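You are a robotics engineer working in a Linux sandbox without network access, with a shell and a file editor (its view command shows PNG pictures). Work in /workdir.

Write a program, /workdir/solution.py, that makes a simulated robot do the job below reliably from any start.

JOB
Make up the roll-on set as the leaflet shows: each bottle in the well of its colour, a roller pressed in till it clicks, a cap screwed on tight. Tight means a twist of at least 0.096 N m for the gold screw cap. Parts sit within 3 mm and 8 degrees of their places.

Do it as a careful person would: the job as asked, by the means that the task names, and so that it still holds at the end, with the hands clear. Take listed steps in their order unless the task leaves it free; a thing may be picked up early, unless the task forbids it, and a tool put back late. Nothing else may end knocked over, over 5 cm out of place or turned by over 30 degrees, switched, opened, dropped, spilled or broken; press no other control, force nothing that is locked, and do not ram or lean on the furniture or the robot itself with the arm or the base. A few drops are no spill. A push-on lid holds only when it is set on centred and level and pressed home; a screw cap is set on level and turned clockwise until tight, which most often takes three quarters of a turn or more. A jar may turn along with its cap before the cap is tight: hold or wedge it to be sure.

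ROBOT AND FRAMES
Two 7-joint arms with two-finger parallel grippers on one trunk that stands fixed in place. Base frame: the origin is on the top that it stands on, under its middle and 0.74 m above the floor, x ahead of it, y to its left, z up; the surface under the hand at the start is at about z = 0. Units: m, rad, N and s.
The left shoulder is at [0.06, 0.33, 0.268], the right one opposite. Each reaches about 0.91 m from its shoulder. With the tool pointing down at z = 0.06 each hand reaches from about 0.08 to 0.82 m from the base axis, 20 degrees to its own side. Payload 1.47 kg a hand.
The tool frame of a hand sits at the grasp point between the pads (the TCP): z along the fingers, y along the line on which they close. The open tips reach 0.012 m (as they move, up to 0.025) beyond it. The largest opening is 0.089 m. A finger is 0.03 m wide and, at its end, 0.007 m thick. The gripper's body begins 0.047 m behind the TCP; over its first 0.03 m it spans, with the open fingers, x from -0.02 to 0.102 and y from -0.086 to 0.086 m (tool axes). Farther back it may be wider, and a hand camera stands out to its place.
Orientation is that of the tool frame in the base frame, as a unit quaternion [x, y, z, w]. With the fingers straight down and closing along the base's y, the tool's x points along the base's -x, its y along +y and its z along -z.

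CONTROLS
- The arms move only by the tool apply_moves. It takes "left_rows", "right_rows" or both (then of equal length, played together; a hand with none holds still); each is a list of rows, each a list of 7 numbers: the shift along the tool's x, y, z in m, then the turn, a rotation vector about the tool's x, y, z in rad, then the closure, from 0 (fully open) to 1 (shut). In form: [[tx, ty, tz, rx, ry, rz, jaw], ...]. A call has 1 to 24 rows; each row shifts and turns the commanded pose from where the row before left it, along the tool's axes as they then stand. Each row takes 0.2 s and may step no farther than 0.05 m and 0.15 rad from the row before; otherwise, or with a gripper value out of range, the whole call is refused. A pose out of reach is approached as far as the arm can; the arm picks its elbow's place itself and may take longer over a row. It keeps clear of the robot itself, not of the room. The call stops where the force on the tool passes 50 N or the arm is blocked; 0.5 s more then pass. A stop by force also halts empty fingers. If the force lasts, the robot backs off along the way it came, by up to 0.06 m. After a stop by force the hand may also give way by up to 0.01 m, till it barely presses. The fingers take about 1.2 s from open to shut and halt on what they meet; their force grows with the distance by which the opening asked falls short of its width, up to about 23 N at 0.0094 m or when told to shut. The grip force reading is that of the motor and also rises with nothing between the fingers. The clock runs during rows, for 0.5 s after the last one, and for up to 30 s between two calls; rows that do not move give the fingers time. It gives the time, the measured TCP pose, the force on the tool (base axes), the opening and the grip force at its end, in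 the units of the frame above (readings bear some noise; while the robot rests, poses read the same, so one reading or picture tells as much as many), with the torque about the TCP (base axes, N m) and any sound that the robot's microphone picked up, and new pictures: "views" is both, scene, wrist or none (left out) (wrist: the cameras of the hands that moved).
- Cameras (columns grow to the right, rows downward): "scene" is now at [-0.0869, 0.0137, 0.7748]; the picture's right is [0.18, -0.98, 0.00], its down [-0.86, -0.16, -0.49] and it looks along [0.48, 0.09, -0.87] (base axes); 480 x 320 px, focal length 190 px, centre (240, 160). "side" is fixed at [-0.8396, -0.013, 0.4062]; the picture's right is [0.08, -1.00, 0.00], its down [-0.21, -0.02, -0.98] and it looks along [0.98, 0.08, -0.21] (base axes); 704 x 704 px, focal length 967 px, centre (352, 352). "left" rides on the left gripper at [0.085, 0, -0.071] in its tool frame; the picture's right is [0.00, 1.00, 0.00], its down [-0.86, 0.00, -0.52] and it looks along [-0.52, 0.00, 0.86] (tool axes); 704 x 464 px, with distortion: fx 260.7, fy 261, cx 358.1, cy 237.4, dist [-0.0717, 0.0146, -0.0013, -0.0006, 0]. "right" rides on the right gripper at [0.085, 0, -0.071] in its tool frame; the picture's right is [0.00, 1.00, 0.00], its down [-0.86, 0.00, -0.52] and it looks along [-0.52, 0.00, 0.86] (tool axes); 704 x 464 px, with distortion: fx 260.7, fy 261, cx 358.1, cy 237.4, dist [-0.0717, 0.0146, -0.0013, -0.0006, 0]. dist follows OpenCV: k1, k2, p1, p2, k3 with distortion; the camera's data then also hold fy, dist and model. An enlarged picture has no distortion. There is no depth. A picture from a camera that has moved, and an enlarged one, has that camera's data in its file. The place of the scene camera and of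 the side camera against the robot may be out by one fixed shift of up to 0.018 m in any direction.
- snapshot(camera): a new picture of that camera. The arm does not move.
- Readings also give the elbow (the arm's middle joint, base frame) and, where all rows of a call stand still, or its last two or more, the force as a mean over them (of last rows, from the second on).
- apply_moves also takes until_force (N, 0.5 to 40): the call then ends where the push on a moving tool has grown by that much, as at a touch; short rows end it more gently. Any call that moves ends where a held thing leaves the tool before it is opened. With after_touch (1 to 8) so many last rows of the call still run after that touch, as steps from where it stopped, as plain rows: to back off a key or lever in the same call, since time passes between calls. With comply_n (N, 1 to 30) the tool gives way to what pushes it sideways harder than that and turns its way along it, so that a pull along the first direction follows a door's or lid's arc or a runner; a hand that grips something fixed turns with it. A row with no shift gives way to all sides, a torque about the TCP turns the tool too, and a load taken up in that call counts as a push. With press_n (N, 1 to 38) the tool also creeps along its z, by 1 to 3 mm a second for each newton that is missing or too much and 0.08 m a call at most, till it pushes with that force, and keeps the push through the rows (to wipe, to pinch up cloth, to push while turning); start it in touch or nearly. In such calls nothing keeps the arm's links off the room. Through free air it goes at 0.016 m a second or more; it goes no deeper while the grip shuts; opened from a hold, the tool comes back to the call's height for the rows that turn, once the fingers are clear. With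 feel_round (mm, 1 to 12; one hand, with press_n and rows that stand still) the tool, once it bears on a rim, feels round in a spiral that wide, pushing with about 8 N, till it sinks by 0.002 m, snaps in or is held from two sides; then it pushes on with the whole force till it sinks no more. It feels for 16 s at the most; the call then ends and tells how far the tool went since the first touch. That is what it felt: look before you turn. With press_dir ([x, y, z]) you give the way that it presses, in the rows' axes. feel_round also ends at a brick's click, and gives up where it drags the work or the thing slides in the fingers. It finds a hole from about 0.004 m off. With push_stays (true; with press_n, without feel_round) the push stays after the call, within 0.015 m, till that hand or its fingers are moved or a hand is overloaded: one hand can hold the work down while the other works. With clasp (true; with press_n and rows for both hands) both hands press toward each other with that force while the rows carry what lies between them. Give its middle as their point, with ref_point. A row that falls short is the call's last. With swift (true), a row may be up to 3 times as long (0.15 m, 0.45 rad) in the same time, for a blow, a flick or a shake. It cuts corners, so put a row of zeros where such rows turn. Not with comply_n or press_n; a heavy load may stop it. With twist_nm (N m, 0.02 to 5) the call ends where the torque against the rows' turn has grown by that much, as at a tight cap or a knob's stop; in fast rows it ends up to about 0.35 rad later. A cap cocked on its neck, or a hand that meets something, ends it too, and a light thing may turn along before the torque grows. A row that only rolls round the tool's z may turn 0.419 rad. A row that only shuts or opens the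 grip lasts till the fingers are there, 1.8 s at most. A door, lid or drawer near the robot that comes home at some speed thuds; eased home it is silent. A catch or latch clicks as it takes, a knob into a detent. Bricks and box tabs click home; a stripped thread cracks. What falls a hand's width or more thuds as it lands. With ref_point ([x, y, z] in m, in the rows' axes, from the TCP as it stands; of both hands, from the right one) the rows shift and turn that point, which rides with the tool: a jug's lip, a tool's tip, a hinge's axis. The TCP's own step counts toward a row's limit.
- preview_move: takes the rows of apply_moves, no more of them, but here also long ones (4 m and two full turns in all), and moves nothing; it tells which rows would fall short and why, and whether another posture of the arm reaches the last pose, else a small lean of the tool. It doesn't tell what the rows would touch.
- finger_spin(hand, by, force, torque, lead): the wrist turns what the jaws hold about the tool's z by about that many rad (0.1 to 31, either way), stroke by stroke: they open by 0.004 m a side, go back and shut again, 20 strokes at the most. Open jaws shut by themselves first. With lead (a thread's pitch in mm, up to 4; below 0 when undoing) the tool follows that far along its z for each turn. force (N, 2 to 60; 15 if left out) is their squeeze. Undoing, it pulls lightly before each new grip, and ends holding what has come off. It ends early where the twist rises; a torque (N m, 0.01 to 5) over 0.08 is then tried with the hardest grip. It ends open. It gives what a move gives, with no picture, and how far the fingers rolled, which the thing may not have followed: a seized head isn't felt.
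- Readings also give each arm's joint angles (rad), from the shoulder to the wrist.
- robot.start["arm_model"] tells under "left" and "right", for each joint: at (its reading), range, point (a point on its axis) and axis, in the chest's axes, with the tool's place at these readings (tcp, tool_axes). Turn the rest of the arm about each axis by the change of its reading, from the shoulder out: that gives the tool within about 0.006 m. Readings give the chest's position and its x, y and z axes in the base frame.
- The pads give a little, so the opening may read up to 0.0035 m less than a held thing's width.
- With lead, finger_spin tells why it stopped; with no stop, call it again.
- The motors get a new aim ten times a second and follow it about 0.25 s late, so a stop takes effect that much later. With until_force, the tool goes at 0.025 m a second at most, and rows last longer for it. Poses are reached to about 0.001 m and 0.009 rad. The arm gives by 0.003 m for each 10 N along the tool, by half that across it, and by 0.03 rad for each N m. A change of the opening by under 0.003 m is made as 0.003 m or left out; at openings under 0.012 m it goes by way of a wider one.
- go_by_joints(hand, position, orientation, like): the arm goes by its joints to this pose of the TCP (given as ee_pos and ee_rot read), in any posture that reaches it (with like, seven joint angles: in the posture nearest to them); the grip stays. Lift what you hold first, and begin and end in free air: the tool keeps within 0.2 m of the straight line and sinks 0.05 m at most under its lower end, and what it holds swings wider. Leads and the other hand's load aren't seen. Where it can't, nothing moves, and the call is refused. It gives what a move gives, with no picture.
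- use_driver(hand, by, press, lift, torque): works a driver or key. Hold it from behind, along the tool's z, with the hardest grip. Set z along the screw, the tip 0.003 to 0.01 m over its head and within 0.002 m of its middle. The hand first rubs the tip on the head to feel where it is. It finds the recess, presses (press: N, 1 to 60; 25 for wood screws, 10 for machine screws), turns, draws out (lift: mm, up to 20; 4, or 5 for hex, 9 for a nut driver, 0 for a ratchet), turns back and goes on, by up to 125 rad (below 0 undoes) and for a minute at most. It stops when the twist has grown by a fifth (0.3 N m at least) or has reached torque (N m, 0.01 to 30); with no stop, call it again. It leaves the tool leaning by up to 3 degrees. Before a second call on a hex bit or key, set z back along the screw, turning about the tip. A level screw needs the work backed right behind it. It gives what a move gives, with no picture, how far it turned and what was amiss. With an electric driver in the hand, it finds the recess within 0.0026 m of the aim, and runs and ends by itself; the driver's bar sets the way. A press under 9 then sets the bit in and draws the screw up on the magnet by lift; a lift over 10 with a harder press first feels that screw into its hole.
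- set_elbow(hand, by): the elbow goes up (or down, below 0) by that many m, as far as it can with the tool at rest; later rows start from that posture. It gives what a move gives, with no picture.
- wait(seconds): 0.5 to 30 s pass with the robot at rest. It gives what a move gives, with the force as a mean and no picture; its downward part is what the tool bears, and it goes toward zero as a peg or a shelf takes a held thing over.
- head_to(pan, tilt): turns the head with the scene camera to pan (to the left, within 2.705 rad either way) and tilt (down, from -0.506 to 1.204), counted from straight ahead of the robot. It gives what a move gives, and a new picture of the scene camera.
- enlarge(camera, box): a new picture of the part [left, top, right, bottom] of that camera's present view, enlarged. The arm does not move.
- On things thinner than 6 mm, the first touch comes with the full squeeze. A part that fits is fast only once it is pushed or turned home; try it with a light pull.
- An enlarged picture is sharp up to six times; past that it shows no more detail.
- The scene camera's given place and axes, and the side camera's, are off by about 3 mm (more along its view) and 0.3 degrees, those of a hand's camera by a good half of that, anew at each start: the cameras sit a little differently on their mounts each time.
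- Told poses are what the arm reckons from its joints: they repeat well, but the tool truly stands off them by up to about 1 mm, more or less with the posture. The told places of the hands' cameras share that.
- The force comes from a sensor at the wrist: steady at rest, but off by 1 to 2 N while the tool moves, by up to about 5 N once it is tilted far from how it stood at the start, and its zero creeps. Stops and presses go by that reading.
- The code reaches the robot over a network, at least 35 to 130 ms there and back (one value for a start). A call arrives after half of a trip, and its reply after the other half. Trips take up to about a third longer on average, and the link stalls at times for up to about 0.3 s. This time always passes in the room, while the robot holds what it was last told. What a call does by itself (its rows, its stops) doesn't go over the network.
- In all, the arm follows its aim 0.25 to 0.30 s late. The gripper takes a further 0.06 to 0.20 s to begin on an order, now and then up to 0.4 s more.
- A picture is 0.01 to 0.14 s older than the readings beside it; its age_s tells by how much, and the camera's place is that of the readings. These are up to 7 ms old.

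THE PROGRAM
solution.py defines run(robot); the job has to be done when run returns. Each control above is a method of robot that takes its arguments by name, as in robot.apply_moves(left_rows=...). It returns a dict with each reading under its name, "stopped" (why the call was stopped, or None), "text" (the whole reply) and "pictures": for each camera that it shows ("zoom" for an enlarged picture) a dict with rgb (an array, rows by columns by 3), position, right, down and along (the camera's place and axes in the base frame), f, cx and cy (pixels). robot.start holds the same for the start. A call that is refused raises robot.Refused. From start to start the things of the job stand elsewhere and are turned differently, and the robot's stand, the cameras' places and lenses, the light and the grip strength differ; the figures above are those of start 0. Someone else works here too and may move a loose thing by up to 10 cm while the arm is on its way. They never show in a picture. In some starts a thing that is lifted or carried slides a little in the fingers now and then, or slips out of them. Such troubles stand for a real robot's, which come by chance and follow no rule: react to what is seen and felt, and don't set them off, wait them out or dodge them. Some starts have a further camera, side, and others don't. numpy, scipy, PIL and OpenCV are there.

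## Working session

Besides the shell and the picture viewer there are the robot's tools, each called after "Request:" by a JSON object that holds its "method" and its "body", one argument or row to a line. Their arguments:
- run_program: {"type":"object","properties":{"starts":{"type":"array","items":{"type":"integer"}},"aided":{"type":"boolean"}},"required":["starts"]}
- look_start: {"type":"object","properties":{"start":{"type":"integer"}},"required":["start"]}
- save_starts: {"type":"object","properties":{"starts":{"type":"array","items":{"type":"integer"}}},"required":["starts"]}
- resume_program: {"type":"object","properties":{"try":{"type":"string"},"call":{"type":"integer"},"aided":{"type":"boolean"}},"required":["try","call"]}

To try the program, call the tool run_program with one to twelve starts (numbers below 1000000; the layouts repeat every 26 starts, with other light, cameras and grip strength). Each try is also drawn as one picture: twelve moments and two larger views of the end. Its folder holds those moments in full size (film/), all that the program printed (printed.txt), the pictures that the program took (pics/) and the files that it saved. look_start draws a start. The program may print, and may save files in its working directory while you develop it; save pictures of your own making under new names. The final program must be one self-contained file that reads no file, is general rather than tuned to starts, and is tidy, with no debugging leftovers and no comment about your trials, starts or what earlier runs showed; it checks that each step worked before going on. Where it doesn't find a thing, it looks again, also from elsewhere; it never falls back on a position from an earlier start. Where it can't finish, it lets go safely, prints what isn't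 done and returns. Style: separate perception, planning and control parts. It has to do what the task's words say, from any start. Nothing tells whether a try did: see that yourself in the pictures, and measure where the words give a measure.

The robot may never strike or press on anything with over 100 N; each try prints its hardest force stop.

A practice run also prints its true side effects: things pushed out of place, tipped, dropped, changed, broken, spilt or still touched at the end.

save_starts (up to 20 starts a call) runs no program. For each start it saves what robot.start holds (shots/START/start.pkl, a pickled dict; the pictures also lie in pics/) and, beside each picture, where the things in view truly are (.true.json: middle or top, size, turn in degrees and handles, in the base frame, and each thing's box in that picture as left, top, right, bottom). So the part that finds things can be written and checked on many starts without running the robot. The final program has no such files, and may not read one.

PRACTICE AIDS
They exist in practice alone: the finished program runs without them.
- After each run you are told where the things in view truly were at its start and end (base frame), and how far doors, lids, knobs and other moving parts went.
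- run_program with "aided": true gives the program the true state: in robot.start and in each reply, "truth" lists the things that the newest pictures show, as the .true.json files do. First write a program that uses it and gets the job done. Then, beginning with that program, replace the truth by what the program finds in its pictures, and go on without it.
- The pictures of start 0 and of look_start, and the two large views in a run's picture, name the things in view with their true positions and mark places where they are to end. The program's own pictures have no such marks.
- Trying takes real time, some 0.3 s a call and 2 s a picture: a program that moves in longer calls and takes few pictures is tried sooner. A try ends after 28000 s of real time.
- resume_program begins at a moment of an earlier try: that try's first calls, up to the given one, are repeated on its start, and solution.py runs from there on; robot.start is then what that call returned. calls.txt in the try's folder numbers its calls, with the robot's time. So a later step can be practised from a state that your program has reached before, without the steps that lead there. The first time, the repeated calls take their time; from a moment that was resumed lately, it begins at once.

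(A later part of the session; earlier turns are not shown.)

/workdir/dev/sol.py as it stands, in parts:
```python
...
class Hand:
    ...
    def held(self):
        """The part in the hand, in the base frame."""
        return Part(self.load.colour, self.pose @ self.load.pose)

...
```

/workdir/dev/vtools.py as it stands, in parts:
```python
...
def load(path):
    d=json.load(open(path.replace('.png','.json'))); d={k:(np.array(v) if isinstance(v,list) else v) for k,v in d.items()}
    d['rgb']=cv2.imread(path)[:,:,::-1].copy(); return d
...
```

```bash
cd /workdir/runs; python3 - <<'E'
import glob,re,collections
C=collections.defaultdict(list)
for f in sorted(glob.glob('0[345]*/events.txt')):
    if f<'037': continue
    last=None
    for l in open(f):
        if ' pick ' in l: last=l
        m=re.search(r'taken ([\d.]+)',l)
        if m and last:
            w=last.split(); k=(w[5],w[7]); C[k].append((float(m[1]),f.split('/')[0],l.split()[0]))
for k,v in C.items():
    v.sort(); print(k,len(v),[x[0] for x in v[:3]],v[len(v)//2][0],v[-7:])
E
ls 054_start175/pics | tail -5; python3 - <<'E'
import pickle,numpy as np
np.set_printoptions(precision=3,suppress=True)
H=pickle.load(open('/workdir/runs/054_start175/held.pkl','rb'))
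for h in H:
    if 690<h['n']<920: print(h['n'],h['pose'][:3,2],h['tool'][:3,1],h['truth'] and {k:h['truth'][k] for k in h['truth'] if k in('centre','tilt','yaw','size','name')},h['openings'])
E
```

```text
('bottle', 'fit') 129 [0.0279, 0.0279, 0.0279] 0.028 [(0.0282, '053_start134', '#62'), (0.0282, '053_start134', '#78'), (0.0282, '054_start134', '#130'), (0.0282, '054_start134', '#223'), (0.0282, '054_start134', '#242'), (0.0282, '054_start134', '#60'), (0.0282, '054_start134', '#76')]
('roller', 'pass') 268 [0.01, 0.0107, 0.0107] 0.0112 [(0.0115, '051_start112', '#230'), (0.0115, '051_start89', '#326'), (0.0116, '038_start37', '#279'), (0.0116, '051_start125', '#508'), (0.0116, '053_start147', '#219'), (0.0117, '037_start34', '#348'), (0.0117, '047_start81', '#202')]
('roller', 'shift') 36 [0.017, 0.0171, 0.0171] 0.0172 [(0.0173, '053_start147', '#295'), (0.0173, '053_start175', '#355'), (0.0173, '054_start147', '#341'), (0.0173, '054_start175', '#389'), (0.0175, '039_start48', '#310'), (0.0176, '047_start83', '#405'), (0.0178, '047_start89', '#493')]
('cap', 'pass') 273 [0.0251, 0.0251, 0.0251] 0.0252 [(0.028, '053_start175', '#2101'), (0.028, '053_start175', '#2212'), (0.028, '053_start175', '#2316'), (0.028, '053_start175', '#2430'), (0.028, '054_start175', '#689'), (0.028, '054_start175', '#799'), (0.028, '054_start175', '#911')]
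('cap', 'shift') 52 [0.0251, 0.0251, 0.0251] 0.0256 [(0.032, '038_start44', '#457'), (0.032, '047_start77', '#464'), (0.032, '047_start94', '#452'), (0.0321, '038_start35', '#519'), (0.0321, '051_start106', '#564'), (0.0321, '051_start106', '#635'), (0.0321, '053_start147', '#1903')]
('bottle', 'pass') 160 [0.0279, 0.0279, 0.0279] 0.028 [(0.0281, '054_start147', '#121'), (0.0281, '054_start147', '#83'), (0.0281, '054_start186', '#142'), (0.0282, '039_start63', '#149'), (0.0282, '039_start63', '#95'), (0.0282, '053_start134', '#206'), (0.0282, '054_start134', '#185')]
('roller', 'fit') 22 [0.0139, 0.0139, 0.0139] 0.0144 [(0.0144, '054_start175', '#299'), (0.0144, '054_start186', '#312'), (0.0145, '038_start46', '#400'), (0.0145, '051_start124', '#421'), (0.0145, '053_start136', '#229'), (0.0145, '053_start136', '#315'), (0.0145, '053_start140', '#325')]
('cap', 'fit') 25 [0.0251, 0.0251, 0.0252] 0.0256 [(0.0256, '054_start186', '#705'), (0.0256, '054_start186', '#778'), (0.0257, '037_start32', '#301'), (0.0257, '037_start32', '#399'), (0.0257, '053_start149', '#548'), (0.0257, '054_start162', '#480'), (0.0257, '054_start162', '#559')]
('bottle', 'shift') 23 [0.0279, 0.0279, 0.0279] 0.0281 [(0.0281, '047_start89', '#129'), (0.0281, '051_start113', '#152'), (0.0281, '051_start124', '#153'), (0.0282, '039_start63', '#124'), (0.0659, '047_start83', '#143'), (0.0661, '047_start98', '#85'), (0.0661, '051_start124', '#80')]
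983_zoom.png
994_zoom.json
994_zoom.png
995_zoom.json
995_zoom.png
697 [-0.35  -0.614  0.707] [ 0.868 -0.496 -0.   ] {'name': 'gold screw cap', 'centre': [0.34, 0.199, 0.11], 'size': [0.026, 0.026, 0.032], 'yaw': 61.0, 'tilt': 45} {'left': 0.028, 'right': 0.0355}
699 [-0.35  -0.614  0.707] [ 0.868 -0.496 -0.   ] {'name': 'gold screw cap', 'centre': [0.34, 0.199, 0.11], 'size': [0.026, 0.026, 0.032], 'yaw': 61.0, 'tilt': 45} {'left': 0.028, 'right': 0.0355}
711 [ 0.003 -0.008  1.   ] [-0.703 -0.711 -0.003] {'name': 'gold screw cap', 'centre': [0.442, 0.169, 0.153], 'size': [0.026, 0.026, 0.032], 'yaw': 45.0, 'tilt': 14} {'left': 0.036, 'right': 0.0253}
807 [-0.355 -0.61   0.708] [ 0.865 -0.502  0.001] {'name': 'gold screw cap', 'centre': [0.34, 0.2, 0.111], 'size': [0.026, 0.026, 0.032], 'yaw': -31.0, 'tilt': 45} {'left': 0.028, 'right': 0.0365}
809 [-0.355 -0.61   0.708] [ 0.865 -0.502  0.001] {'name': 'gold screw cap', 'centre': [0.34, 0.2, 0.111], 'size': [0.026, 0.026, 0.032], 'yaw': -31.0, 'tilt': 45} {'left': 0.028, 'right': 0.0365}
821 [ 0.005 -0.004  1.   ] [-0.707 -0.707  0.   ] {'name': 'gold screw cap', 'centre': [0.442, 0.169, 0.152], 'size': [0.026, 0.026, 0.032], 'yaw': -47.0, 'tilt': 14} {'left': 0.036, 'right': 0.0256}
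919 [0.353 0.613 0.707] [-0.866  0.501 -0.003] {'name': 'gold screw cap', 'centre': [0.41, 0.28, 0.111], 'size': [0.026, 0.026, 0.032], 'yaw': 60.0, 'tilt': 45} {'left': 0.036, 'right': 0.028}
```

```bash
cd /workdir/runs/054_start175; awk '{n=substr($1,2)+0} n>=878' events.txt | grep -v "checkpoint" | cut -c1-200 | head -30; ls pics | grep png | awk -F_ '$1>=690 && $1<=730' | tr '\n' ' '; sed -n 684,713p calls.txt | tr '\n' ';'; awk '$1>=684 && $1<=713' trace.txt | sed -E 's/\[[-0-9., ]{40,}\] \[/[/' | cut -c1-230
```

```text
#880 t1378 r2228   apply_moves: stopped in row 2 (right hand): FORCE 
#905 t1402 r2279 surveyed [('gold', [0.285, 0.252, 0.013], 90, 1), ('gold', [0.274, 0.173, 0.013], 90, 1)]
#905 t1402 r2279 STEP screw_cap green
#905 t1402 r2279  pick gold cap right pass [0.274 0.173 0.013] tilt 90 flat 1 cost 1.5 open 38 pitch 90 lean 0 back 0.08 
#911 t1420 r2298   taken 0.028
#919 t1431 r2322   held gold cap 1 fit [1.8 0.5 0. ] -0.5 true (array([ 0.8, -0.1, -0.8]), 45, 45)
#921 t1432 r2325   held gold cap 2 fit [ 2.   0.6 -0.1] -0.5 true (array([ 0.8, -0.1, -0.8]), 45, 45)
#932 t1448 r2360   held gold cap 1 fit [ 0.1  0.1 -0.5] 0.2 true (array([ 0.6,  0.6, -1.2]), 1, 0)
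#933 t1448 r2361   lined left well-true [0.2 1.1] dz 0.8
#935 t1451 r2366   apply_moves: stopped in row 1 (left hand): FORCE 
#936 t1454 r2372    press 4 [ 0.8 -0.1 -1.8] [0.7 1.8 3. ] False
#939 t1516 r2477   finger_spin: the twist at the wrist rose to the torque asked for 
#939 t1516 r2477    spin 12.497 [ 0.2 -0.5 -8.4]
#942 t1519 r2485    twist True [-0.14  0.08  0.15]
#944 t1522 r2488 STEP screw_cap purple
#944 t1522 r2489  pick gold cap left pass [0.285 0.252 0.013] tilt 90 flat 1 cost 2.2 open 38 pitch 90 lean 15 back 0.08 
#950 t1531 r2502   taken 0.0253
#956 t1540 r2525   held gold cap 1 fit [ 0.4 -0.1 -0.2] 0.0 true (array([-0.2, -0. ,  0.5]), 45, 45)
#958 t1542 r2529   held gold cap 2 fit [ 0.1 -0.1 -0.3] 0.2 true (array([-0.2, -0. ,  0.5]), 45, 45)
#970 t1560 r2570   held gold cap 1 fit [ 0.1  0.2 -0.4] 0.2 true (array([ 0.7, -0.2, -0.8]), 0, 0)
#971 t1560 r2572   lined right well-true [ 1.3 -1. ] dz 1.2
#974 t1567 r2587    press 4 [ 0.4 -1.1  5.1] [-0.7 -1.1  3.6] False
#977 t1629 r2735   finger_spin: the twist at the wrist rose to the torque asked for 
#977 t1629 r2735    spin 13.265 [-0.5 -0.  -7.1]
#980 t1632 r2744    twist True [ 0.11 -0.02  0.21]
#983 t1641 r2758 END
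698_zoom.png 699_zoom.png 714_zoom.png 728_left.png 729_zoom.png 730_zoom.png 684 1069.1 s apply_moves;685 1071.8 s go_by_joints;686 1071.8 s enlarge;687 1073.0 s apply_moves;688 1075.6 s apply_moves;689 1077.0 s apply_moves;690 1079.0 s apply_moves;691 1080.4 s apply_moves;692 1082.5 s go_by_joints;693 1084.0 s go_by_joints;694 1085.6 s go_by_joints;695 1087.2 s go_by_joints;696 1089.9 s go_by_joints;697 1090.0 s enlarge;698 1091.1 s apply_moves;699 1091.2 s enlarge;700 1092.2 s apply_moves;701 1093.8 s apply_moves;702 1095.2 s apply_moves;703 1096.8 s apply_moves;704 1098.0 s apply_moves;705 1101.5 s go_by_joints;706 1102.9 s go_by_joints;707 1104.3 s go_by_joints;708 1105.8 s go_by_joints;709 1107.0 s go_by_joints;710 1108.3 s go_by_joints;711 1108.4 s enlarge;712 1108.7 s enlarge;713 1110.0 s apply_moves;684 1069.1 apply_moves left {'left_rows': [0.0, 0.0, 0.0, 0.0, 0.0, 0.0, 1, 0.57]} -> [0.5313, 0.1839, 0.3203] [0.0, -0.1, -0.3] 0.0387 
685 1071.8 go_by_joints left {'position': [0.35, 0.285, 0.11], 'like': [0.299, -0.425, -0.159, 2.818, -0.095, 0.747, -2.138]} -> [0.3498, 0.2855, 0.1102] [0.1, 0.1, 0.1] 0.0387 
687 1073.0 apply_moves left {'left_rows': [-0.001, 0.0005, 0.03, 0.0001, 0.0003, 0.0005, 2, 0.57]} -> [0.3495, 0.286, 0.0801] [0.2, 0.1, 0.1] 0.0387 
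688 1075.6 apply_moves left {'left_rows': [-0.0, -0.0, 0.05, 0.0, 0.0, 0.0, 2, 0.57], 'until_force': 4} -> [0.3498, 0.2869, 0.0297] [0.1, 0.2, -0.1] 0.0387 
689 1077.0 apply_moves left {'left_rows': [0.0, 0.0, 0.0, 0.0, 0.0, 0.0, 1, 1.0]} -> [0.3496, 0.2869, 0.031] [-0.3, 0.1, 0.2] 0.028 
690 1079.0 apply_moves left {'left_rows': [0.0, -0.0, -0.08, 0.0, 0.0, 0.0, 7, 1.0]} -> [0.3498, 0.2869, 0.1103] [-0.1, 0.1, -0.6] 0.028 
691 1080.4 apply_moves right {'right_rows': [0.0, 0.0, 0.0, 0.0, 0.0, 0.0, 1, 0.59]} -> [0.3056, -0.0436, 0.3195] [0.1, -0.4, 0.1] 0.0355 
692 1082.5 go_by_joints left {'position': [0.338, 0.278, 0.101], 'like': [0.337, -0.316, -0.255, 2.736, 0.089, 0.867, -1.467]} -> [0.3382, 0.2786, 0.1013] [0.4, 0.1, -0.4] 0.028 
693 1084.0 go_by_joints left {'position': [0.332, 0.263, 0.098], 'like': [0.359, -0.203, -0.329, 2.654, 0.285, 0.99, -0.797]} -> [0.3313, 0.2622, 0.0973] [0.0, 0.0, -0.7] 0.028 
694 1085.6 go_by_joints left {'position': [0.336, 0.242, 0.101], 'like': [0.382, -0.091, -0.402, 2.571, 0.482, 1.112, -0.128]} -> [0.3355, 0.2428, 0.1014] [0.1, 0.5, -0.8] 0.028 
695 1087.2 go_by_joints left {'position': [0.352, 0.222, 0.109], 'like': [0.404, 0.021, -0.476, 2.488, 0.679, 1.235, 0.542]} -> [0.3526, 0.2217, 0.1093] [0.2, 0.2, -0.9] 0.028 
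696 1089.9 go_by_joints right {'position': [0.29, 0.163, 0.167], 'like': [1.239, 0.133, 0.053, 2.489, 0.625, -0.306, 1.138]} -> [0.2897, 0.1627, 0.1668] [0.1, -0.5, 0.6] 0.0355 
698 1091.1 apply_moves right {'right_rows': [0.0254, -0.0006, 0.0305, -0.0069, -0.003, -0.0032, 2, 0.59]} -> [0.3232, 0.1695, 0.1466] [0.0, 0.1, 0.6] 0.0355 
700 1092.2 apply_moves right {'right_rows': [-0.0002, 0.0001, -0.0, 0.0007, 0.0016, 0.0, 1, 0.59]} -> [0.323, 0.1693, 0.1465] [0.0, -0.3, 0.6] 0.0355 
701 1093.8 apply_moves right {'right_rows': [0.0, 0.0, 0.025, 0.0, 0.0, 0.0, 2, 0.59], 'until_force': 4} -> [0.3313, 0.1847, 0.1283] [0.1, -0.4, 0.4] 0.0355 
702 1095.2 apply_moves right {'right_rows': [0.0, 0.0, 0.0, 0.0, 0.0, 0.0, 1, 1.0]} -> [0.3312, 0.1844, 0.1282] [0.0, -0.8, 0.6] 0.0253 
703 1096.8 apply_moves left {'left_rows': [0.0, 0.0, 0.0, 0.0, 0.0, 0.0, 1, 0.59]} -> [0.3525, 0.2215, 0.1093] [-0.1, 0.4, -0.2] 0.036 
704 1098.0 apply_moves left {'left_rows': [-0.0, 0.0, -0.055, 0.0, 0.0, 0.0, 3, 0.59]} -> [0.372, 0.2555, 0.149] [0.2, 0.1, -0.2] 0.036 
705 1101.5 go_by_joints left {'position': [0.355, 0.278, 0.33], 'like': [-0.331, -0.664, 0.354, 2.287, 0.216, 1.49, 2.902]} -> [0.3548, 0.2775, 0.3296] [0.2, 0.2, -0.4] 0.036 
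706 1102.9 go_by_joints left {'position': [0.355, 0.382, 0.33], 'like': [-0.68, -0.664, 0.354, 2.287, 0.216, 1.49, 2.902]} -> [0.3552, 0.3822, 0.3304] [0.0, 0.0, -0.1] 0.036 
707 1104.3 go_by_joints right {'position': [0.359, 0.215, 0.122], 'like': [1.013, 0.391, 0.081, 2.133, 0.247, 0.022, 1.408]} -> [0.3593, 0.2148, 0.1214] [0.4, -0.7, 0.4] 0.0253 
708 1105.8 go_by_joints right {'position': [0.39, 0.221, 0.128], 'like': [1.007, 0.456, 0.016, 1.882, 0.188, 0.408, 1.492]} -> [0.3902, 0.2209, 0.1276] [0.0, -0.5, 0.5] 0.0253 
709 1107.0 go_by_joints right {'position': [0.419, 0.204, 0.146], 'like': [1.002, 0.522, -0.05, 1.631, 0.128, 0.793, 1.575]} -> [0.4194, 0.2038, 0.1455] [0.2, 0.0, -0.5] 0.0253 
710 1108.3 go_by_joints right {'position': [0.444, 0.166, 0.177], 'like': [0.996, 0.587, -0.115, 1.381, 0.069, 1.178, 1.658]} -> [0.4429, 0.1678, 0.1774] [-1.4, 1.5, 1.0] 0.0253 
713 1110.0 apply_moves right {'right_rows': [0.0026, 0.0003, 0.0261, -0.0032, 0.0078, 0.0076, 2, 1.0]} -> [0.4439, 0.1662, 0.1529] [-3.1, 2.9, 3.8] 0.0253 
```

```bash
cd /workdir; ls; ls dev dev/src; wc -l dev/src/*.py; cat dev/build.sh
```

```text
dev
layouts.txt
pics
runs
shots
solution.py
start0
dev:
build.sh
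data.py
durs.pkl
e1.py
e10.py
e11.py
e12.py
e13.py
e14.py
e15.py
e16.py
e17.py
e2.py
e3.py
e4.py
e5.py
e6.py
e7.py
e8.py
e9.py
ev.sh
fits.pkl
full.py
g1.py
held.py
inject.py
kin0.py
log.py
m1.png
m2.png
mont.py
near.pkl
shapefit.py
sol.py
src
src_ctx10a
src_ctx5
src_ctx7a
src_ctx9a
sub.py
t1.py
t10.py
t11.py
t12.py
t13.py
t14.py
t15.py
t16.out
t16.py
t17.py
t18.py
t19.py
t2.py
t20.py
t21.py
t22.py
t23.py
t24.py
t25.py
t26.py
t27.py
t28.py
t29.py
t3.py
t30.py
t31.py
t32.py
t33.py
t34.py
t35.py
t36.py
t37.py
t38.py
t4.py
t40.py
t41.py
t42.py
t43.py
t44.py
t45.py
t5.py
t6.py
t7.py
t8.py
t9.py
topview.py
tr.sh
vtools.py
worlds.pkl
worlds_old.pkl
xlib.py

dev/src:
10_geometry.py
20_models.py
30_view.py
32_find.py
34_parts.py
36_scene.py
40_arm.py
50_plan.py
60_control.py
70_job.py
75_fit.py
   146 dev/src/10_geometry.py
   111 dev/src/20_models.py
   229 dev/src/30_view.py
    68 dev/src/32_find.py
   190 dev/src/34_parts.py
    41 dev/src/36_scene.py
   281 dev/src/40_arm.py
   366 dev/src/50_plan.py
   239 dev/src/60_control.py
   267 dev/src/70_job.py
   176 dev/src/75_fit.py
  2114 total
#!/bin/bash
# usage: build.sh [extra dev files appended]
cd /workdir; cat dev/src/*.py > dev/sol.py; cat dev/sol.py "$@" > solution.py
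```

```bash
cd /workdir; cat dev/src/75_fit.py
```

```text
class Fitter:
    """Does the leaflet's three steps: seats a bottle, presses a roller in, screws a cap on."""

    SEARCH = np.array([(0, 0), (1, 0), (-1, 0), (0, 1), (0, -1), (2, 0), (-2, 0), (1.2, 1), (-1.2, -1), (1.2, -1), (-1.2, 1)])
    TIGHT, AIMED_TORQUE = 0.125, 0.14
    THREAD_ANGLE = 2 * np.pi * (CAP_LOOSE - CAP_HOME) / THREAD_PITCH

    def __init__(self, arms, planner, scene, handler):
        self.arms, self.planner, self.scene, self.handler = arms, planner, scene, handler
        self.let_go = set()

    def set_in(self, colour, oil, height, rise, rim, entered):
        """Bring a part to its place `height` over the middle of an oil's bottle; return the hand and the tool's goal.

        A part that left the hand over this place may sit in it, so the hand first feels for it there.
        """
        if (colour, oil) in self.let_go:
            self.let_go.remove((colour, oil))
            hand = self.handler.grope(Part(colour, self.scene.well(oil) @ pose(height * Z)))
            if hand:
                return hand, hand.aim
        hand = self.handler.fetch(colour)
        if colour == "gold":
            self.arms.park(self.arms.other(hand))
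        try:
            goal = self.line_up(hand, oil, height, rise)
            self.feel_in(hand, goal, rim, entered)
        finally:
            if hand.load is None:
                self.let_go.add((colour, oil))
        return hand, goal

    def line_up(self, hand, colour, height, rise):
        """Hover over a well and look; return the tool pose that puts the held part `height` over the bottle's middle."""
        scene, kind = self.scene, hand.load.kind

        def tools(well):
            yaws = np.arange(0, 360, 30 if kind.round else 90) * DEG
            return [well @ pose(height * Z, turn(Z, yaw)) @ inverse(hand.load.pose) for yaw in yaws]

        rated = [(tool, 2 * tool[:3, 0] @ scene.board[:3, 1]) for tool in tools(scene.well(colour))]
        tool, posture = self.planner.reach(hand.side, rated, hand.posture, hand.spheres(), back=rise)
        if tool is None:
            raise Trouble(f"the {hand.side} hand cannot reach the {colour} well")
        self.arms.bring(hand, posture, backed_off(tool, rise))
        view = hand.zoom(hand.held().centre, 0.6 * kind.length + 0.008)
        view.screens = [hand.fingers()]
        held = fit_held(hand.held(), hand.pose, [view], spread((0.5, 0.3, 2), (0.5, 1, 0.5)))
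        hand.load = Part(held.colour, inverse(hand.pose) @ held.pose)
        view = hand.zoom(scene.well(colour)[:3, 3], 0.075)
        view.screens = [hand.fingers(), held, *scene.fitted()]
        found = refine_stand([view], scene.board, scene.wells, close=True)
        if sorted(found.shares)[-2] < GOOD_SHARE:
            raise Trouble("the stand is not where it was")
        well = found.pose @ inverse(scene.board) @ scene.well(colour)
        scene.board = pose(found.pose[:3, 3] * (1, 1, 0), frame(Z, found.pose[:3, 0]))
        return min(tools(pose(well[:3, 3], scene.board[:3, :3])), key=lambda other: norm(rotation_between(tool, other)))

    def feel_in(self, hand, goal, rim, entered):
        """Lower the held part until it is no more than `entered` over its goal; from a rim, try a little to the side."""
        for offset in self.SEARCH * 2.2 * MM:
            aim = goal @ pose((*offset, 0))
            hand.slide(shifted(aim, (rim + 0.012) * Z))
            hand.slide(shifted(aim, (rim - 0.002) * Z), until_force=2)
            hand.sink(4, floor=goal[2, 3] + entered)
            if hand.height_over(goal) < -0.008:
                raise Trouble(f"there is nothing under the {hand.load.name}")
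            if hand.height_over(goal) < entered:
                return
            hand.slide(shifted(hand.aim, 0.012 * Z))
        raise Trouble(f"the {hand.load.name} did not go into its place")

    def leave(self, hand):
        hand.release()
        hand.slide(shifted(hand.aim, 0.06 * Z))

    def seat_bottle(self, oil):
        hand, goal = self.set_in(oil, oil, height=0, rise=0.105, rim=STAND_TOP - WELL_FLOOR, entered=0.011)
        hand.sink(6)
        if hand.height_over(goal) > 8 * MM:
            raise Trouble(f"the {oil} bottle stuck in its well")
        self.leave(hand)

    def press_roller(self, oil):
        hand, _ = self.set_in("pale", oil, height=ROLLER_HOME, rise=0.05, rim=0.0095, entered=0.0055)
        self.let_go.add(("pale", oil))
        clicked = any(hand.press(force, 6) for force in range(9, 31, 3))
        hand.slide(shifted(hand.aim, 0.004 * Z))
        self.leave(hand)
        if not clicked:
            raise Trouble(f"the roller did not click into the {oil} bottle")

    def screw_cap(self, oil):
        hand, goal = self.set_in("gold", oil, height=CAP_LOOSE, rise=0.056, rim=0.017, entered=0.011)
        self.let_go.add(("gold", oil))
        grip_point = to_world(goal, hand.load.centre) + (CAPS.upper + tip_reach(CAPS.widths[0])) * Z
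        hand.release(0.010)
        hand.slide(pose(grip_point, frame(-Z, goal[:3, 0])))
        turned, tight = 0, False
        for _ in range(4):
            if tight:  # too early, so the cap sits cocked: turn it back and set it level
                turned = max(turned - hand.spin(-turned - np.pi, 0.3), 0)
                hand.grip(0)
                hand.sink(4)
            turned += hand.spin(1.2 * self.THREAD_ANGLE, self.AIMED_TORQUE)
            hand.grip(0)
            if not hand.holds(CAPS.widths[0]):
                raise Trouble(f"the cap fell off the {oil} bottle")
            tight = hand.twist(self.TIGHT)
            if tight and turned > 0.6 * self.THREAD_ANGLE:
                return self.leave(hand)
        raise Trouble(f"the cap did not screw tight onto the {oil} bottle")


class Job:
    """Works through the leaflet, step by step, and recovers from what goes wrong."""

    ROUNDS, TRIES, MOST_SETBACKS = 3, 2, 20

    def __init__(self, robot):
        self.hands = {side: Hand(robot, side) for side in OTHER}
        arms = {side: hand.arm for side, hand in self.hands.items()}
        self.scene = Scene(arms.values(), robot.start["head pan, tilt"][0])
        planner = Planner(arms, self.scene)
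        self.arms = Arms(robot, self.hands, planner)
        self.surveyor = Surveyor(self.arms, planner, self.scene)
        self.handler = Handler(self.arms, planner, self.scene, self.surveyor)
        self.fitter = Fitter(self.arms, planner, self.scene, self.handler)
        self.steps = self.fitter.seat_bottle, self.fitter.press_roller, self.fitter.screw_cap
        self.failures, self.setbacks = (Trouble, robot.Refused, ValueError, LookupError, cv2.error), 0

    def attempt(self, action, *arguments):
        """Do something, and tell whether it worked."""
        try:
            action(*arguments)
        except self.failures as trouble:
            print(f"Setback: {trouble}")
            self.setbacks += 1
            return False
        return True

    def do(self):
        if not any(self.attempt(self.surveyor.first_survey) for _ in range(3)):
            return
        for done, step in enumerate(self.steps):
            for _, oil, _ in itertools.product(range(self.ROUNDS), OIL_COLOURS, range(self.TRIES)):
                if self.scene.stacks[oil] == done and self.setbacks < self.MOST_SETBACKS:
                    if self.attempt(step, oil):
                        self.scene.stacks[oil] += 1
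                    else:
                        self.recover()

    def recover(self):
        """Draw the hands back, lay down what they hold, and look the table over anew."""
        for hand in self.hands.values():
            self.attempt(hand.rest)
            if hand.load is None:
                self.attempt(hand.release)
            if hand.pose[2, 3] < 0.2:
                self.attempt(hand.slide, backed_off(hand.aim, 0.06))
        self.attempt(self.handler.empty_hands)
        self.attempt(self.surveyor.second_survey)

    def finish(self):
        """Leave the hands empty and clear of the table, and report."""
        self.attempt(self.handler.empty_hands)
        for hand in self.hands.values():
            self.attempt(self.arms.park, hand)
        lacking = [f"{colour}: {', '.join(('bottle', 'roller', 'cap')[count:])}" for colour, count in self.scene.stacks.items() if count < 3]
        print(f"Not done - {'; '.join(lacking)}" if lacking else "The set is made up.")


def run(robot):
    job = Job(robot)
    job.do()
    job.finish()
```

```bash
cd /workdir; cat dev/src/60_control.py dev/src/70_job.py
```

```text
# ======================================================================================
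# CONTROL
# ======================================================================================

class Trouble(Exception):
    """A step did not work out."""


class NoWay(Trouble):
    """An arm found no clear way to a posture."""


class Hand:
    """One arm with its gripper and its camera.

    `load` is the part it holds, in the tool frame, and `trail` lists the postures that it has left on its way.
    """

    def __init__(self, robot, side):
        self.robot, self.side = robot, side
        self.arm = Arm(robot.start["arm_model"][side], np.array(robot.start["chest position"]))
        self.lens = robot.start["pictures"][side]
        self.camera = Camera()
        self.read(robot.start)
        self.aim, self.asked_opening = self.pose, FULL_OPENING
        self.load, self.load_width, self.trail = None, 0.0, []

    def read(self, reply):
        self.pose = pose(reply[f"{self.side}_ee_pos"], Rotation.from_quat(reply[f"{self.side}_ee_rot"]).as_matrix())
        self.posture = np.array(reply[f"{self.side}_joint angles"])
        self.opening = reply[f"{self.side}_opening"]
        self.force = np.array(reply[f"{self.side}_ft_force"])
        self.moment = np.array(reply[f"{self.side}_moment"])
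        return reply

    def settle(self, reply, aim=None):
        """Keep track of the commanded pose and of the load; after a stop or a push, only the measured pose is known."""
        astray = aim is None or reply["stopped"] or norm(aim[:3, 3] - self.pose[:3, 3]) > 1.2 * MM \
            or norm(rotation_between(aim, self.pose)) > 0.012
        self.aim = self.pose if astray else aim
        if self.load is not None and not self.holds(self.load_width):
            lost, self.load = self.load, None
            raise Trouble(f"the {lost.name} left the {self.side} hand")
        return reply

    def rest(self):
        self.settle(self.read(self.robot.wait(seconds=1)))

    def go(self, posture, tool=None, halvings=2):
        """Turn the joints evenly to a posture, in halves if need be; tell whether the arm got there."""
        start, tool = self.posture, self.arm.tool(posture) if tool is None else tool
        try:
            reply = self.read(self.robot.go_by_joints(
                hand=self.side, position=tool[:3, 3].tolist(), like=posture.tolist(),
                orientation=Rotation.from_matrix(tool[:3, :3]).as_quat().tolist()))
        except self.robot.Refused:
            return halvings and self.go((self.posture + posture) / 2, None, halvings - 1) and self.go(posture, tool, halvings - 1)
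        self.trail.append(start)
        if self.settle(reply, tool)["stopped"]:
            raise Trouble(f"the {self.side} arm was stopped: {reply['stopped']}")
        return np.abs(self.posture - posture).max() < 0.5

    def spheres(self):
        hand = hand_spheres(self.opening)
        return hand if self.load is None else np.vstack([hand, cover(self.load)])

    def fingers(self):
        return Body("fingers", fingers(self.opening), self.pose)

    def held(self):
        """The part in the hand, in the base frame."""
        return Part(self.load.colour, self.pose @ self.load.pose)

    def holds(self, width):
        return width - 0.005 < self.opening < width + 0.009

    def height_over(self, goal):
        return self.pose[2, 3] - goal[2, 3]

    def rows(self, goal, step):
        turning = rotation_between(self.aim, goal)
        shift = goal[:3, 3] - self.aim[:3, 3]
        count = int(min(24, max(norm(shift) / step, norm(turning) / 0.12) + 1))
        stages = [between(self.aim, goal, i / count) for i in range(count)]
        return [[*(shift / count @ stage[:3, :3]), *(turning / count), self.closure] for stage in stages]

    @property
    def closure(self):
        return float(np.clip(1 - self.asked_opening / FULL_OPENING, 0, 1))

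    def play(self, rows, **options):
        rows = np.array(rows, float).tolist()
        return self.read(self.robot.apply_moves(**{f"{self.side}_rows": rows}, **options))

    def slide(self, goal, step=0.025, **options):
        """Move the tool straight to a pose, and tell whether it got there without a stop."""
        return not self.settle(self.play(self.rows(goal, step), **options), goal)["stopped"]

    def come_to(self, goal):
        """Move the tool to a pose with a light touch, and tell whether it got there."""
        self.slide(goal, until_force=4)
        return norm(self.pose[:3, 3] - goal[:3, 3]) < 2.5 * MM

    def press(self, force, rows):
        """Creep straight down, or push with this force, giving way to the sides; tell whether something snapped."""
        reply = self.settle(self.play([[0, 0, 0, 0, 0, 0, self.closure]] * rows, press_n=force, comply_n=1,
                                      press_dir=(-self.pose[2, :3]).tolist()))
        return any(sound in line for line in reply["text"].splitlines() if "heard" in line for sound in ("snap", "click"))

    def wipe(self, shift):
        """Move the tool slowly sideways while it presses lightly on what is under it."""
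        self.settle(self.play(self.rows(shifted(self.aim, shift), 0.002), press_n=2, until_force=6))

    def sink(self, force, floor=-np.inf):
        """Push straight down until the tool sinks no more or is under the height `floor`."""
        for _ in range(4):
            before = self.pose[2, 3]
            self.press(force, 14)
            if self.pose[2, 3] < floor or before - self.pose[2, 3] < 1.5 * MM:
                return

    def spin(self, angle, torque):
        """Turn what stands between the fingers along its thread, and return by how much."""
        reply = self.settle(self.read(self.robot.finger_spin(
            hand=self.side, by=angle, torque=torque, lead=float(np.sign(angle)) * THREAD_PITCH / MM)))
        self.asked_opening = self.opening
        return abs(reply["fingers rolled"])

    def twist(self, torque):
        """Roll the shut tool on by small steps, and tell whether it comes to exert this torque."""
        before = self.moment
        for _ in range(8):
            self.slide(self.aim @ pose(rotation=turn(Z, 0.04)))
            if abs((self.moment - before) @ self.pose[:3, 2]) > torque:
                return True
        return False

    def touch_down(self, goal, step=0.025):
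        """Move the tool toward a pose until it touches something, and ease off."""
        if not self.slide(goal, step, until_force=3):
            self.slide(shifted(self.aim, 0.8 * MM * Z))

    def grip(self, opening):
        self.asked_opening = opening
        self.play([[0, 0, 0, 0, 0, 0, self.closure]])

    def grasp(self, load, width):
        """Shut the fingers on a part, and tell whether they met it."""
        self.grip(0)
        if self.holds(width):
            self.load, self.load_width = load, self.opening
        return self.load is not None

    def release(self, slack=0.012):
        self.load = None
        self.grip(min(self.opening + slack, FULL_OPENING))

    def look(self):
        return View(self.robot.snapshot(camera=self.side)["pictures"][self.side], self.camera)

    def zoom(self, point, radius):
        """An enlarged picture of the ball about a point."""
        local = to_local(self.pose @ CAMERA_MOUNT, point)
        lens, (height, width) = self.lens, self.lens["rgb"].shape[:2]
        plane = local[:2] / max(local[2], 0.01)
        squared = min(plane @ plane, 3.0)
        pixel = (lens["cx"], lens["cy"]) + lens["f"] * plane * (1 + lens["dist"][0] * squared + lens["dist"][1] * squared ** 2)
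        half = np.clip(lens["f"] * radius * np.sqrt(1 + squared) / max(local[2], 0.01) / height, 1 / 12, 0.49)
        half = half * np.array([width, height])
        pixel = np.clip(pixel, half, (width, height) - half)
        box = np.r_[pixel - half, pixel + half].round().astype(int).tolist()
        return View(self.robot.enlarge(camera=self.side, box=box)["pictures"]["zoom"], self.camera)


class Arms:
    """Moves the two arms through the room, clear of things and of each other."""

    def __init__(self, robot, hands, planner):
        self.robot, self.hands, self.planner = robot, hands, planner
        self.seeds = itertools.count()

    def postures(self):
        return {side: hand.posture for side, hand in self.hands.items()}

    def other(self, hand):
        return self.hands[OTHER[hand.side]]

    def room(self, hand):
        other = self.other(hand)
        occupied = self.planner.space(other.side, other.spheres()).occupied(other.posture, ARM_BERTH)
        return self.planner.space(hand.side, hand.spheres(), occupied)

    def travel(self, hand, posture, tool=None):
        """Take a hand to a posture while the other one stays where it is.

        After a refusal it tries a wider way; if it does not get there, it goes back the way it came.
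        """
        hand.trail = []
        for margin in (0.018, 0.033, 0.048):
            room = self.room(hand)
            path = room.path(hand.posture, posture, margin, next(self.seeds)) or []
            stops = [stop for a, b in zip(path, path[1:]) for stop in room.legs(a, b, hand.load is not None)]
            if stops and all(hand.go(stop) for stop in stops[:-1]) and hand.go(posture, tool):
                return
        for stop in hand.trail[::-1]:
            hand.go(stop)
        raise NoWay(f"there is no clear way for the {hand.side} arm")

    def bring(self, hand, posture, tool=None):
        """Take a hand to a posture, once the other one has made way."""
        other = self.other(hand)
        berth = self.planner.berth(hand.side, posture, self.postures())
        try:
            if berth is not None and berth is not other.posture:
                self.travel(other, berth)
            self.travel(hand, posture, tool)
        except NoWay:
            self.park(hand)
            self.park(other, [] if berth is None else [berth])
            self.travel(hand, posture, tool)

    def park(self, hand, preferred=()):
        """Take a hand high above the table, if there is a way."""
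        for posture in [*preferred, *self.planner.parks(hand.side)][:4]:
            if np.abs(posture - hand.posture).max() < 0.2:
                return
            if self.room(hand).gaps(posture)[0] > 0.02:
                with contextlib.suppress(NoWay):
                    return self.travel(hand, posture)

    def turn_head(self, pan):
        """Turn the head, and its mast with it, once the hands are out of the way."""
        if abs(pan - self.planner.scene.pan) > 0.03:
            for hand in self.hands.values():
                self.park(hand)
            reply = self.robot.head_to(pan=float(pan), tilt=self.robot.start["head pan, tilt"][1])
            self.planner.scene.turn_mast(reply["head pan, tilt"][0])


# ======================================================================================
# JOB
# ======================================================================================

class Surveyor:
    """Looks the table over with the hands' cameras and keeps the scene up to date."""

    LOOKOUTS = (("left", 0.3, 0.18), ("right", 0.3, -0.12), ("left", 0.45, 0.25), ("right", 0.42, -0.02))
    STATIONS = ((0.2, 0.045, 1), (-0.18, 0.045, 1), (0.17, -0.05, -1), (-0.15, -0.05, -1))
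    SPARE_STATIONS = ((0.32, 0.2, 1), (-0.03, 0.12, 1), (-0.3, -0.1, -1), (0.36, -0.1, -1), (0, 0, -1), (0.1, 0.12, -1))

    def __init__(self, arms, planner, scene):
        self.arms, self.planner, self.scene = arms, planner, scene

    def find_board(self):
        for side, x, y in self.LOOKOUTS:
            hand = self.arms.hands[side]
            _, posture = self.planner.reach(side, [(pose((x, y, 0.34), frame(-Z, -X)), 0)], hand.posture, back=0)
            if posture is None:
                continue
            self.arms.bring(hand, posture)
            view = hand.look()
            found = find_stand(view)
            if found:
                self.scene.board, self.scene.wells = refine_stand([view], *found).pose, found[1]
                return
        raise Trouble("the stand was not found")

    def visit(self, u, v, facing, hands=None):
        """Bring a hand to a station over the board, and return it; each hand has its own end of the board."""
        board = self.scene.board
        tool = board @ pose((u, v, 0.32), frame(-Z, facing * Y))
        for hand in hands or sorted(self.arms.hands.values(), key=lambda hand: -u * to_local(board, hand.arm.shoulder)[0]):
            _, posture = self.planner.reach(hand.side, [(tool, 0)], hand.posture, back=0)
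            if posture is not None:
                self.arms.bring(hand, posture)
                return hand
        return None

    def calibrate(self, hand):
        """Learn the camera's white from the marble, and its place from the fingertips; return a view."""
        for station in sorted(self.STATIONS, key=lambda station: (-station[2], station[0] * hand.arm.shoulder[1] < 0)):
            if self.visit(*station, hands=[hand]):
                hand.camera.white = white_of(hand.look(), self.scene.board)
                offset, share = camera_offset(hand.zoom(hand.pose[:3, 3], 0.055), hand.opening)
                if share > 0.35:
                    hand.camera.offset = offset
                    return hand.look()
        raise Trouble(f"the {hand.side} camera could not be calibrated")

    def first_survey(self):
        self.find_board()
        self.take_stock([self.calibrate(hand) for hand in self.arms.hands.values()])

    def second_survey(self):
        """Find everything anew, as it may have been moved."""
        for _ in range(2):
            views = [hand.look() for hand in (self.visit(*station) for station in self.STATIONS[:2]) if hand]
            for view in views:
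                view.screens = self.scene.fitted()
            if views and refine_stand(views, self.scene.board, self.scene.wells).share > 0.5:
                return self.take_stock(views)
            self.find_board()
        raise Trouble("the stand is not seen clearly")

    def take_stock(self, views):
        """Place the board and the leaflet by views from in front of them, then find all loose parts."""
        self.scene.board = refine_stand(views, self.scene.board, self.scene.wells).pose
        self.scene.leaflet = find_leaflet(views, self.scene.board) or self.scene.leaflet
        self.survey(list(KIND_OF_COLOUR))

    def survey(self, colours, stations=STATIONS):
        """Find the loose parts of these colours anew."""
        scene, taken, places = self.scene, [], []
        others = [part for part in scene.loose if part.colour not in colours]
        known = scene.known() + others
        for u, v, facing in stations:
            hand = self.visit(u, v, facing)
            if hand is None:
                continue
            wide, zooms, centres = hand.look(), [], []
            fresh = [wide.on_level(pixel, 0.02) for colour in colours for pixel in spots(wide, colour, scene.board, known)]
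            places = fresh + places
            for place in places:
                near = abs(to_local(scene.board, place)[0] - 1.5 * u) < 0.3 or stations is not self.STATIONS
                if near and wide.shows(wide.project(place), 8) and all(norm(place - centre) > 0.022 for centre in centres):
                    centres.append(place)
                    zooms.append(hand.zoom(place, 0.055))
            taken.append((wide, zooms))
        scene.loose = others + find_parts(colours, taken, scene.board, known)

    def loose(self, colour):
        """The loose parts of a colour; where none is known, look again, also from elsewhere."""
        for stations in (None, self.STATIONS, self.SPARE_STATIONS):
            if stations:
                self.survey([colour], stations)
            parts = [part for part in self.scene.loose if part.colour == colour]
            if parts:
                return parts
        raise Trouble(f"no {colour} {KIND_OF_COLOUR[colour].name} was found")

    def look_again(self, missing):
        """Look for a part that a close view did not show; if it then seems to be there after all, from more places."""
        self.survey([missing.colour])
        if any(norm(part.centre - missing.centre) < 0.005 for part in self.scene.loose):
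            self.survey([missing.colour], self.STATIONS + self.SPARE_STATIONS)

    def forget(self, colour):
        self.scene.loose = [part for part in self.scene.loose if part.colour != colour]


class Handler:
    """Takes parts up and turns them, by passing them on, laying them down or pushing them, until they can be fitted."""

    def __init__(self, arms, planner, scene, surveyor):
        self.arms, self.planner, self.scene, self.surveyor = arms, planner, scene, surveyor
        self.failed_picks = []

    def fetch(self, colour):
        """Return a hand that holds a part of this colour from the top."""
        for _ in range(10):
            self.empty_hands()
            pick = self.choose(colour)
            hand = self.arms.hands[pick.side]
            try:
                self.approach(hand, pick)
            except NoWay:
                self.failed_picks.append(pick)
                continue
            pick = self.confirmed(hand, pick)
            if pick and pick.use in (PUSH, ROLL):
                self.shove(hand, pick)
            elif pick:
                self.take_up(hand, pick)
                if pick.use != SHIFT:
                    return hand if pick.use == FIT else self.pass_on(hand)
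        raise Trouble(f"no {colour} {KIND_OF_COLOUR[colour].name} could be taken up")

    def choose(self, colour):
        pick = self.planner.pick_at_any_pan(self.surveyor.loose(colour), self.arms.postures(), self.failed_picks)
        if pick is None:
            raise Trouble(f"there is no room to take up a {colour} {KIND_OF_COLOUR[colour].name}")
        return pick

    def approach(self, hand, pick):
        self.arms.turn_head(pick.pan)
        hand.grip(pick.opening)
        self.arms.bring(hand, pick.posture, backed_off(pick.tool, pick.back))
        if pick.back > HOVER:
            hand.slide(backed_off(pick.tool, HOVER))

    def confirmed(self, hand, pick):
        """The pick as a close look corrects it; None if the part is gone or lies the other way round."""
        view = hand.zoom(pick.part.centre, 0.75 * pick.part.kind.length + 0.005)
        view.screens = [hand.fingers(), *self.scene.bodies(but=pick.part)]
        view.backdrops = self.scene.backdrops(pick.part.colour)
        part = refit(pick.part, view)
        if part is None:
            self.retreat(hand, pick)
            self.failed_picks.append(pick)
            self.surveyor.look_again(pick.part)
            return None
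        righted = right_way_round(part, [view], doubt=0.12) if pick.use in (FIT, PASS) else part
        self.scene.loose[self.scene.loose.index(pick.part)] = righted
        if righted is not part:
            self.retreat(hand, pick)
            return None
        return replace(pick, part=part)

    def retreat(self, hand, pick, step=0.025):
        hand.slide(backed_off(pick.tool, pick.back), step)

    def seize(self, hand, pick):
        """Come in and shut the fingers; tell whether they hold the part."""
        hand.slide(backed_off(pick.tool, 0.05))
        if hand.come_to(pick.tool) and hand.grasp(Part(pick.part.colour, inverse(pick.hold)), pick.width):
            return True
        hand.grip(pick.opening)
        self.retreat(hand, pick)
        return False

    def take_up(self, hand, pick):
        if not self.seize(hand, pick):
            self.failed_picks.append(pick)
            raise Trouble(f"the {hand.side} hand missed the {pick.part.name}")
        self.scene.loose.remove(pick.part)
        self.retreat(hand, pick, step=0.012)

    def grope(self, part):
        """Feel, twice if need be, for a part that may sit about this pose; return the hand that then holds it, or None."""
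        self.empty_hands()
        pick = self.planner.pick([part], self.arms.postures(), uses=[FIT])
        if pick is None:
            return None
        hand, pick = self.arms.hands[pick.side], replace(pick, opening=pick.opening + 0.01)
        self.approach(hand, pick)
        return hand if any(self.seize(hand, pick) for _ in range(2)) else None

    def shove(self, hand, pick):
        """Push or roll a part slowly out of a cramped place."""
        self.failed_picks.append(pick)
        if pick.use == PUSH:
            hand.slide(backed_off(pick.tool, 0.04))
            hand.touch_down(pick.tool)
            hand.slide(shifted(hand.aim, pick.shove), step=0.002, until_force=5)
        else:
            hand.slide(backed_off(pick.tool, 0.02))
            hand.slide(backed_off(pick.tool, -0.006), step=0.002, until_force=2)
            hand.wipe(pick.shove)
        hand.slide(backed_off(shifted(hand.aim, -0.003 * unit(pick.shove)), pick.back))
        hand.grip(0.04)
        self.surveyor.forget(pick.part.colour)

    def meet(self, giver, taker):
        """Bring the two hands together for a pass."""
        for give, take in self.planner.meetings_by_ease(giver.side, giver.load, self.arms.postures())[:4]:
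            with contextlib.suppress(NoWay):
                self.arms.bring(giver, give)
                return self.arms.travel(taker, take)
        raise Trouble(f"there is no place to pass the {giver.load.name} on")

    def pass_on(self, giver):
        """Pass the held part to the other hand, which takes it from the top; return that hand."""
        taker, kind = self.arms.other(giver), giver.load.kind
        taker.grip(kind.widths[2] + 0.010)
        self.meet(giver, taker)
        part, views = giver.held(), []
        for _ in range(2):
            views.append(taker.zoom(part.centre, 0.6 * kind.length + 0.008))
            views[-1].screens = [giver.fingers(), taker.fingers()]
            part = fit_held(giver.held(), giver.pose, views, spread((2.5, 1.5, 2.5), (1, 6, 1)))
            tool = min(taking_tools(giver.pose, part.pose, kind), key=lambda tool: norm(rotation_between(taker.pose, tool)))
            taker.slide(backed_off(tool, kind.length / 2 - kind.upper + 0.008))
        if not (taker.come_to(tool) and taker.grasp(Part(part.colour, inverse(tool) @ part.pose), kind.widths[0])):
            taker.grip(kind.widths[2] + 0.010)
            taker.slide(backed_off(tool, STANDOFF))
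            raise Trouble(f"the {taker.side} hand did not get the {part.name}")
        giver.release(kind.widths[2] + 0.010 - giver.opening)
        giver.slide(backed_off(giver.aim, STANDOFF))
        self.arms.park(giver)
        return taker

    def empty_hands(self):
        for hand in self.arms.hands.values():
            if hand.load is not None:
                self.lay_down(hand)

    def lay_down(self, hand):
        """Lay the held part down gently where there is room round it."""
        load = hand.load
        hanging = Part(load.colour, pose(rotation=frame(-Z, -X)) @ load.pose)
        for place in self.planner.open_places()[:24:2]:
            tools = [(yawed(resting_pose(hanging, place), yaw * DEG) @ inverse(load.pose), 0) for yaw in range(0, 360, 45)]
            tool, posture = self.planner.reach(hand.side, tools, hand.posture, hand.spheres())
            if tool is not None:
                with contextlib.suppress(NoWay):
                    self.arms.bring(hand, posture, backed_off(tool, HOVER))
                    break
        else:
            raise Trouble(f"there is no room to lay the {load.name} down")
        hand.slide(shifted(tool, 0.035 * Z))
        hand.touch_down(shifted(tool, -0.004 * Z), step=0.002)
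        hand.release(0.014)
        hand.slide(backed_off(hand.aim, HOVER))
        self.surveyor.forget(load.colour)
```

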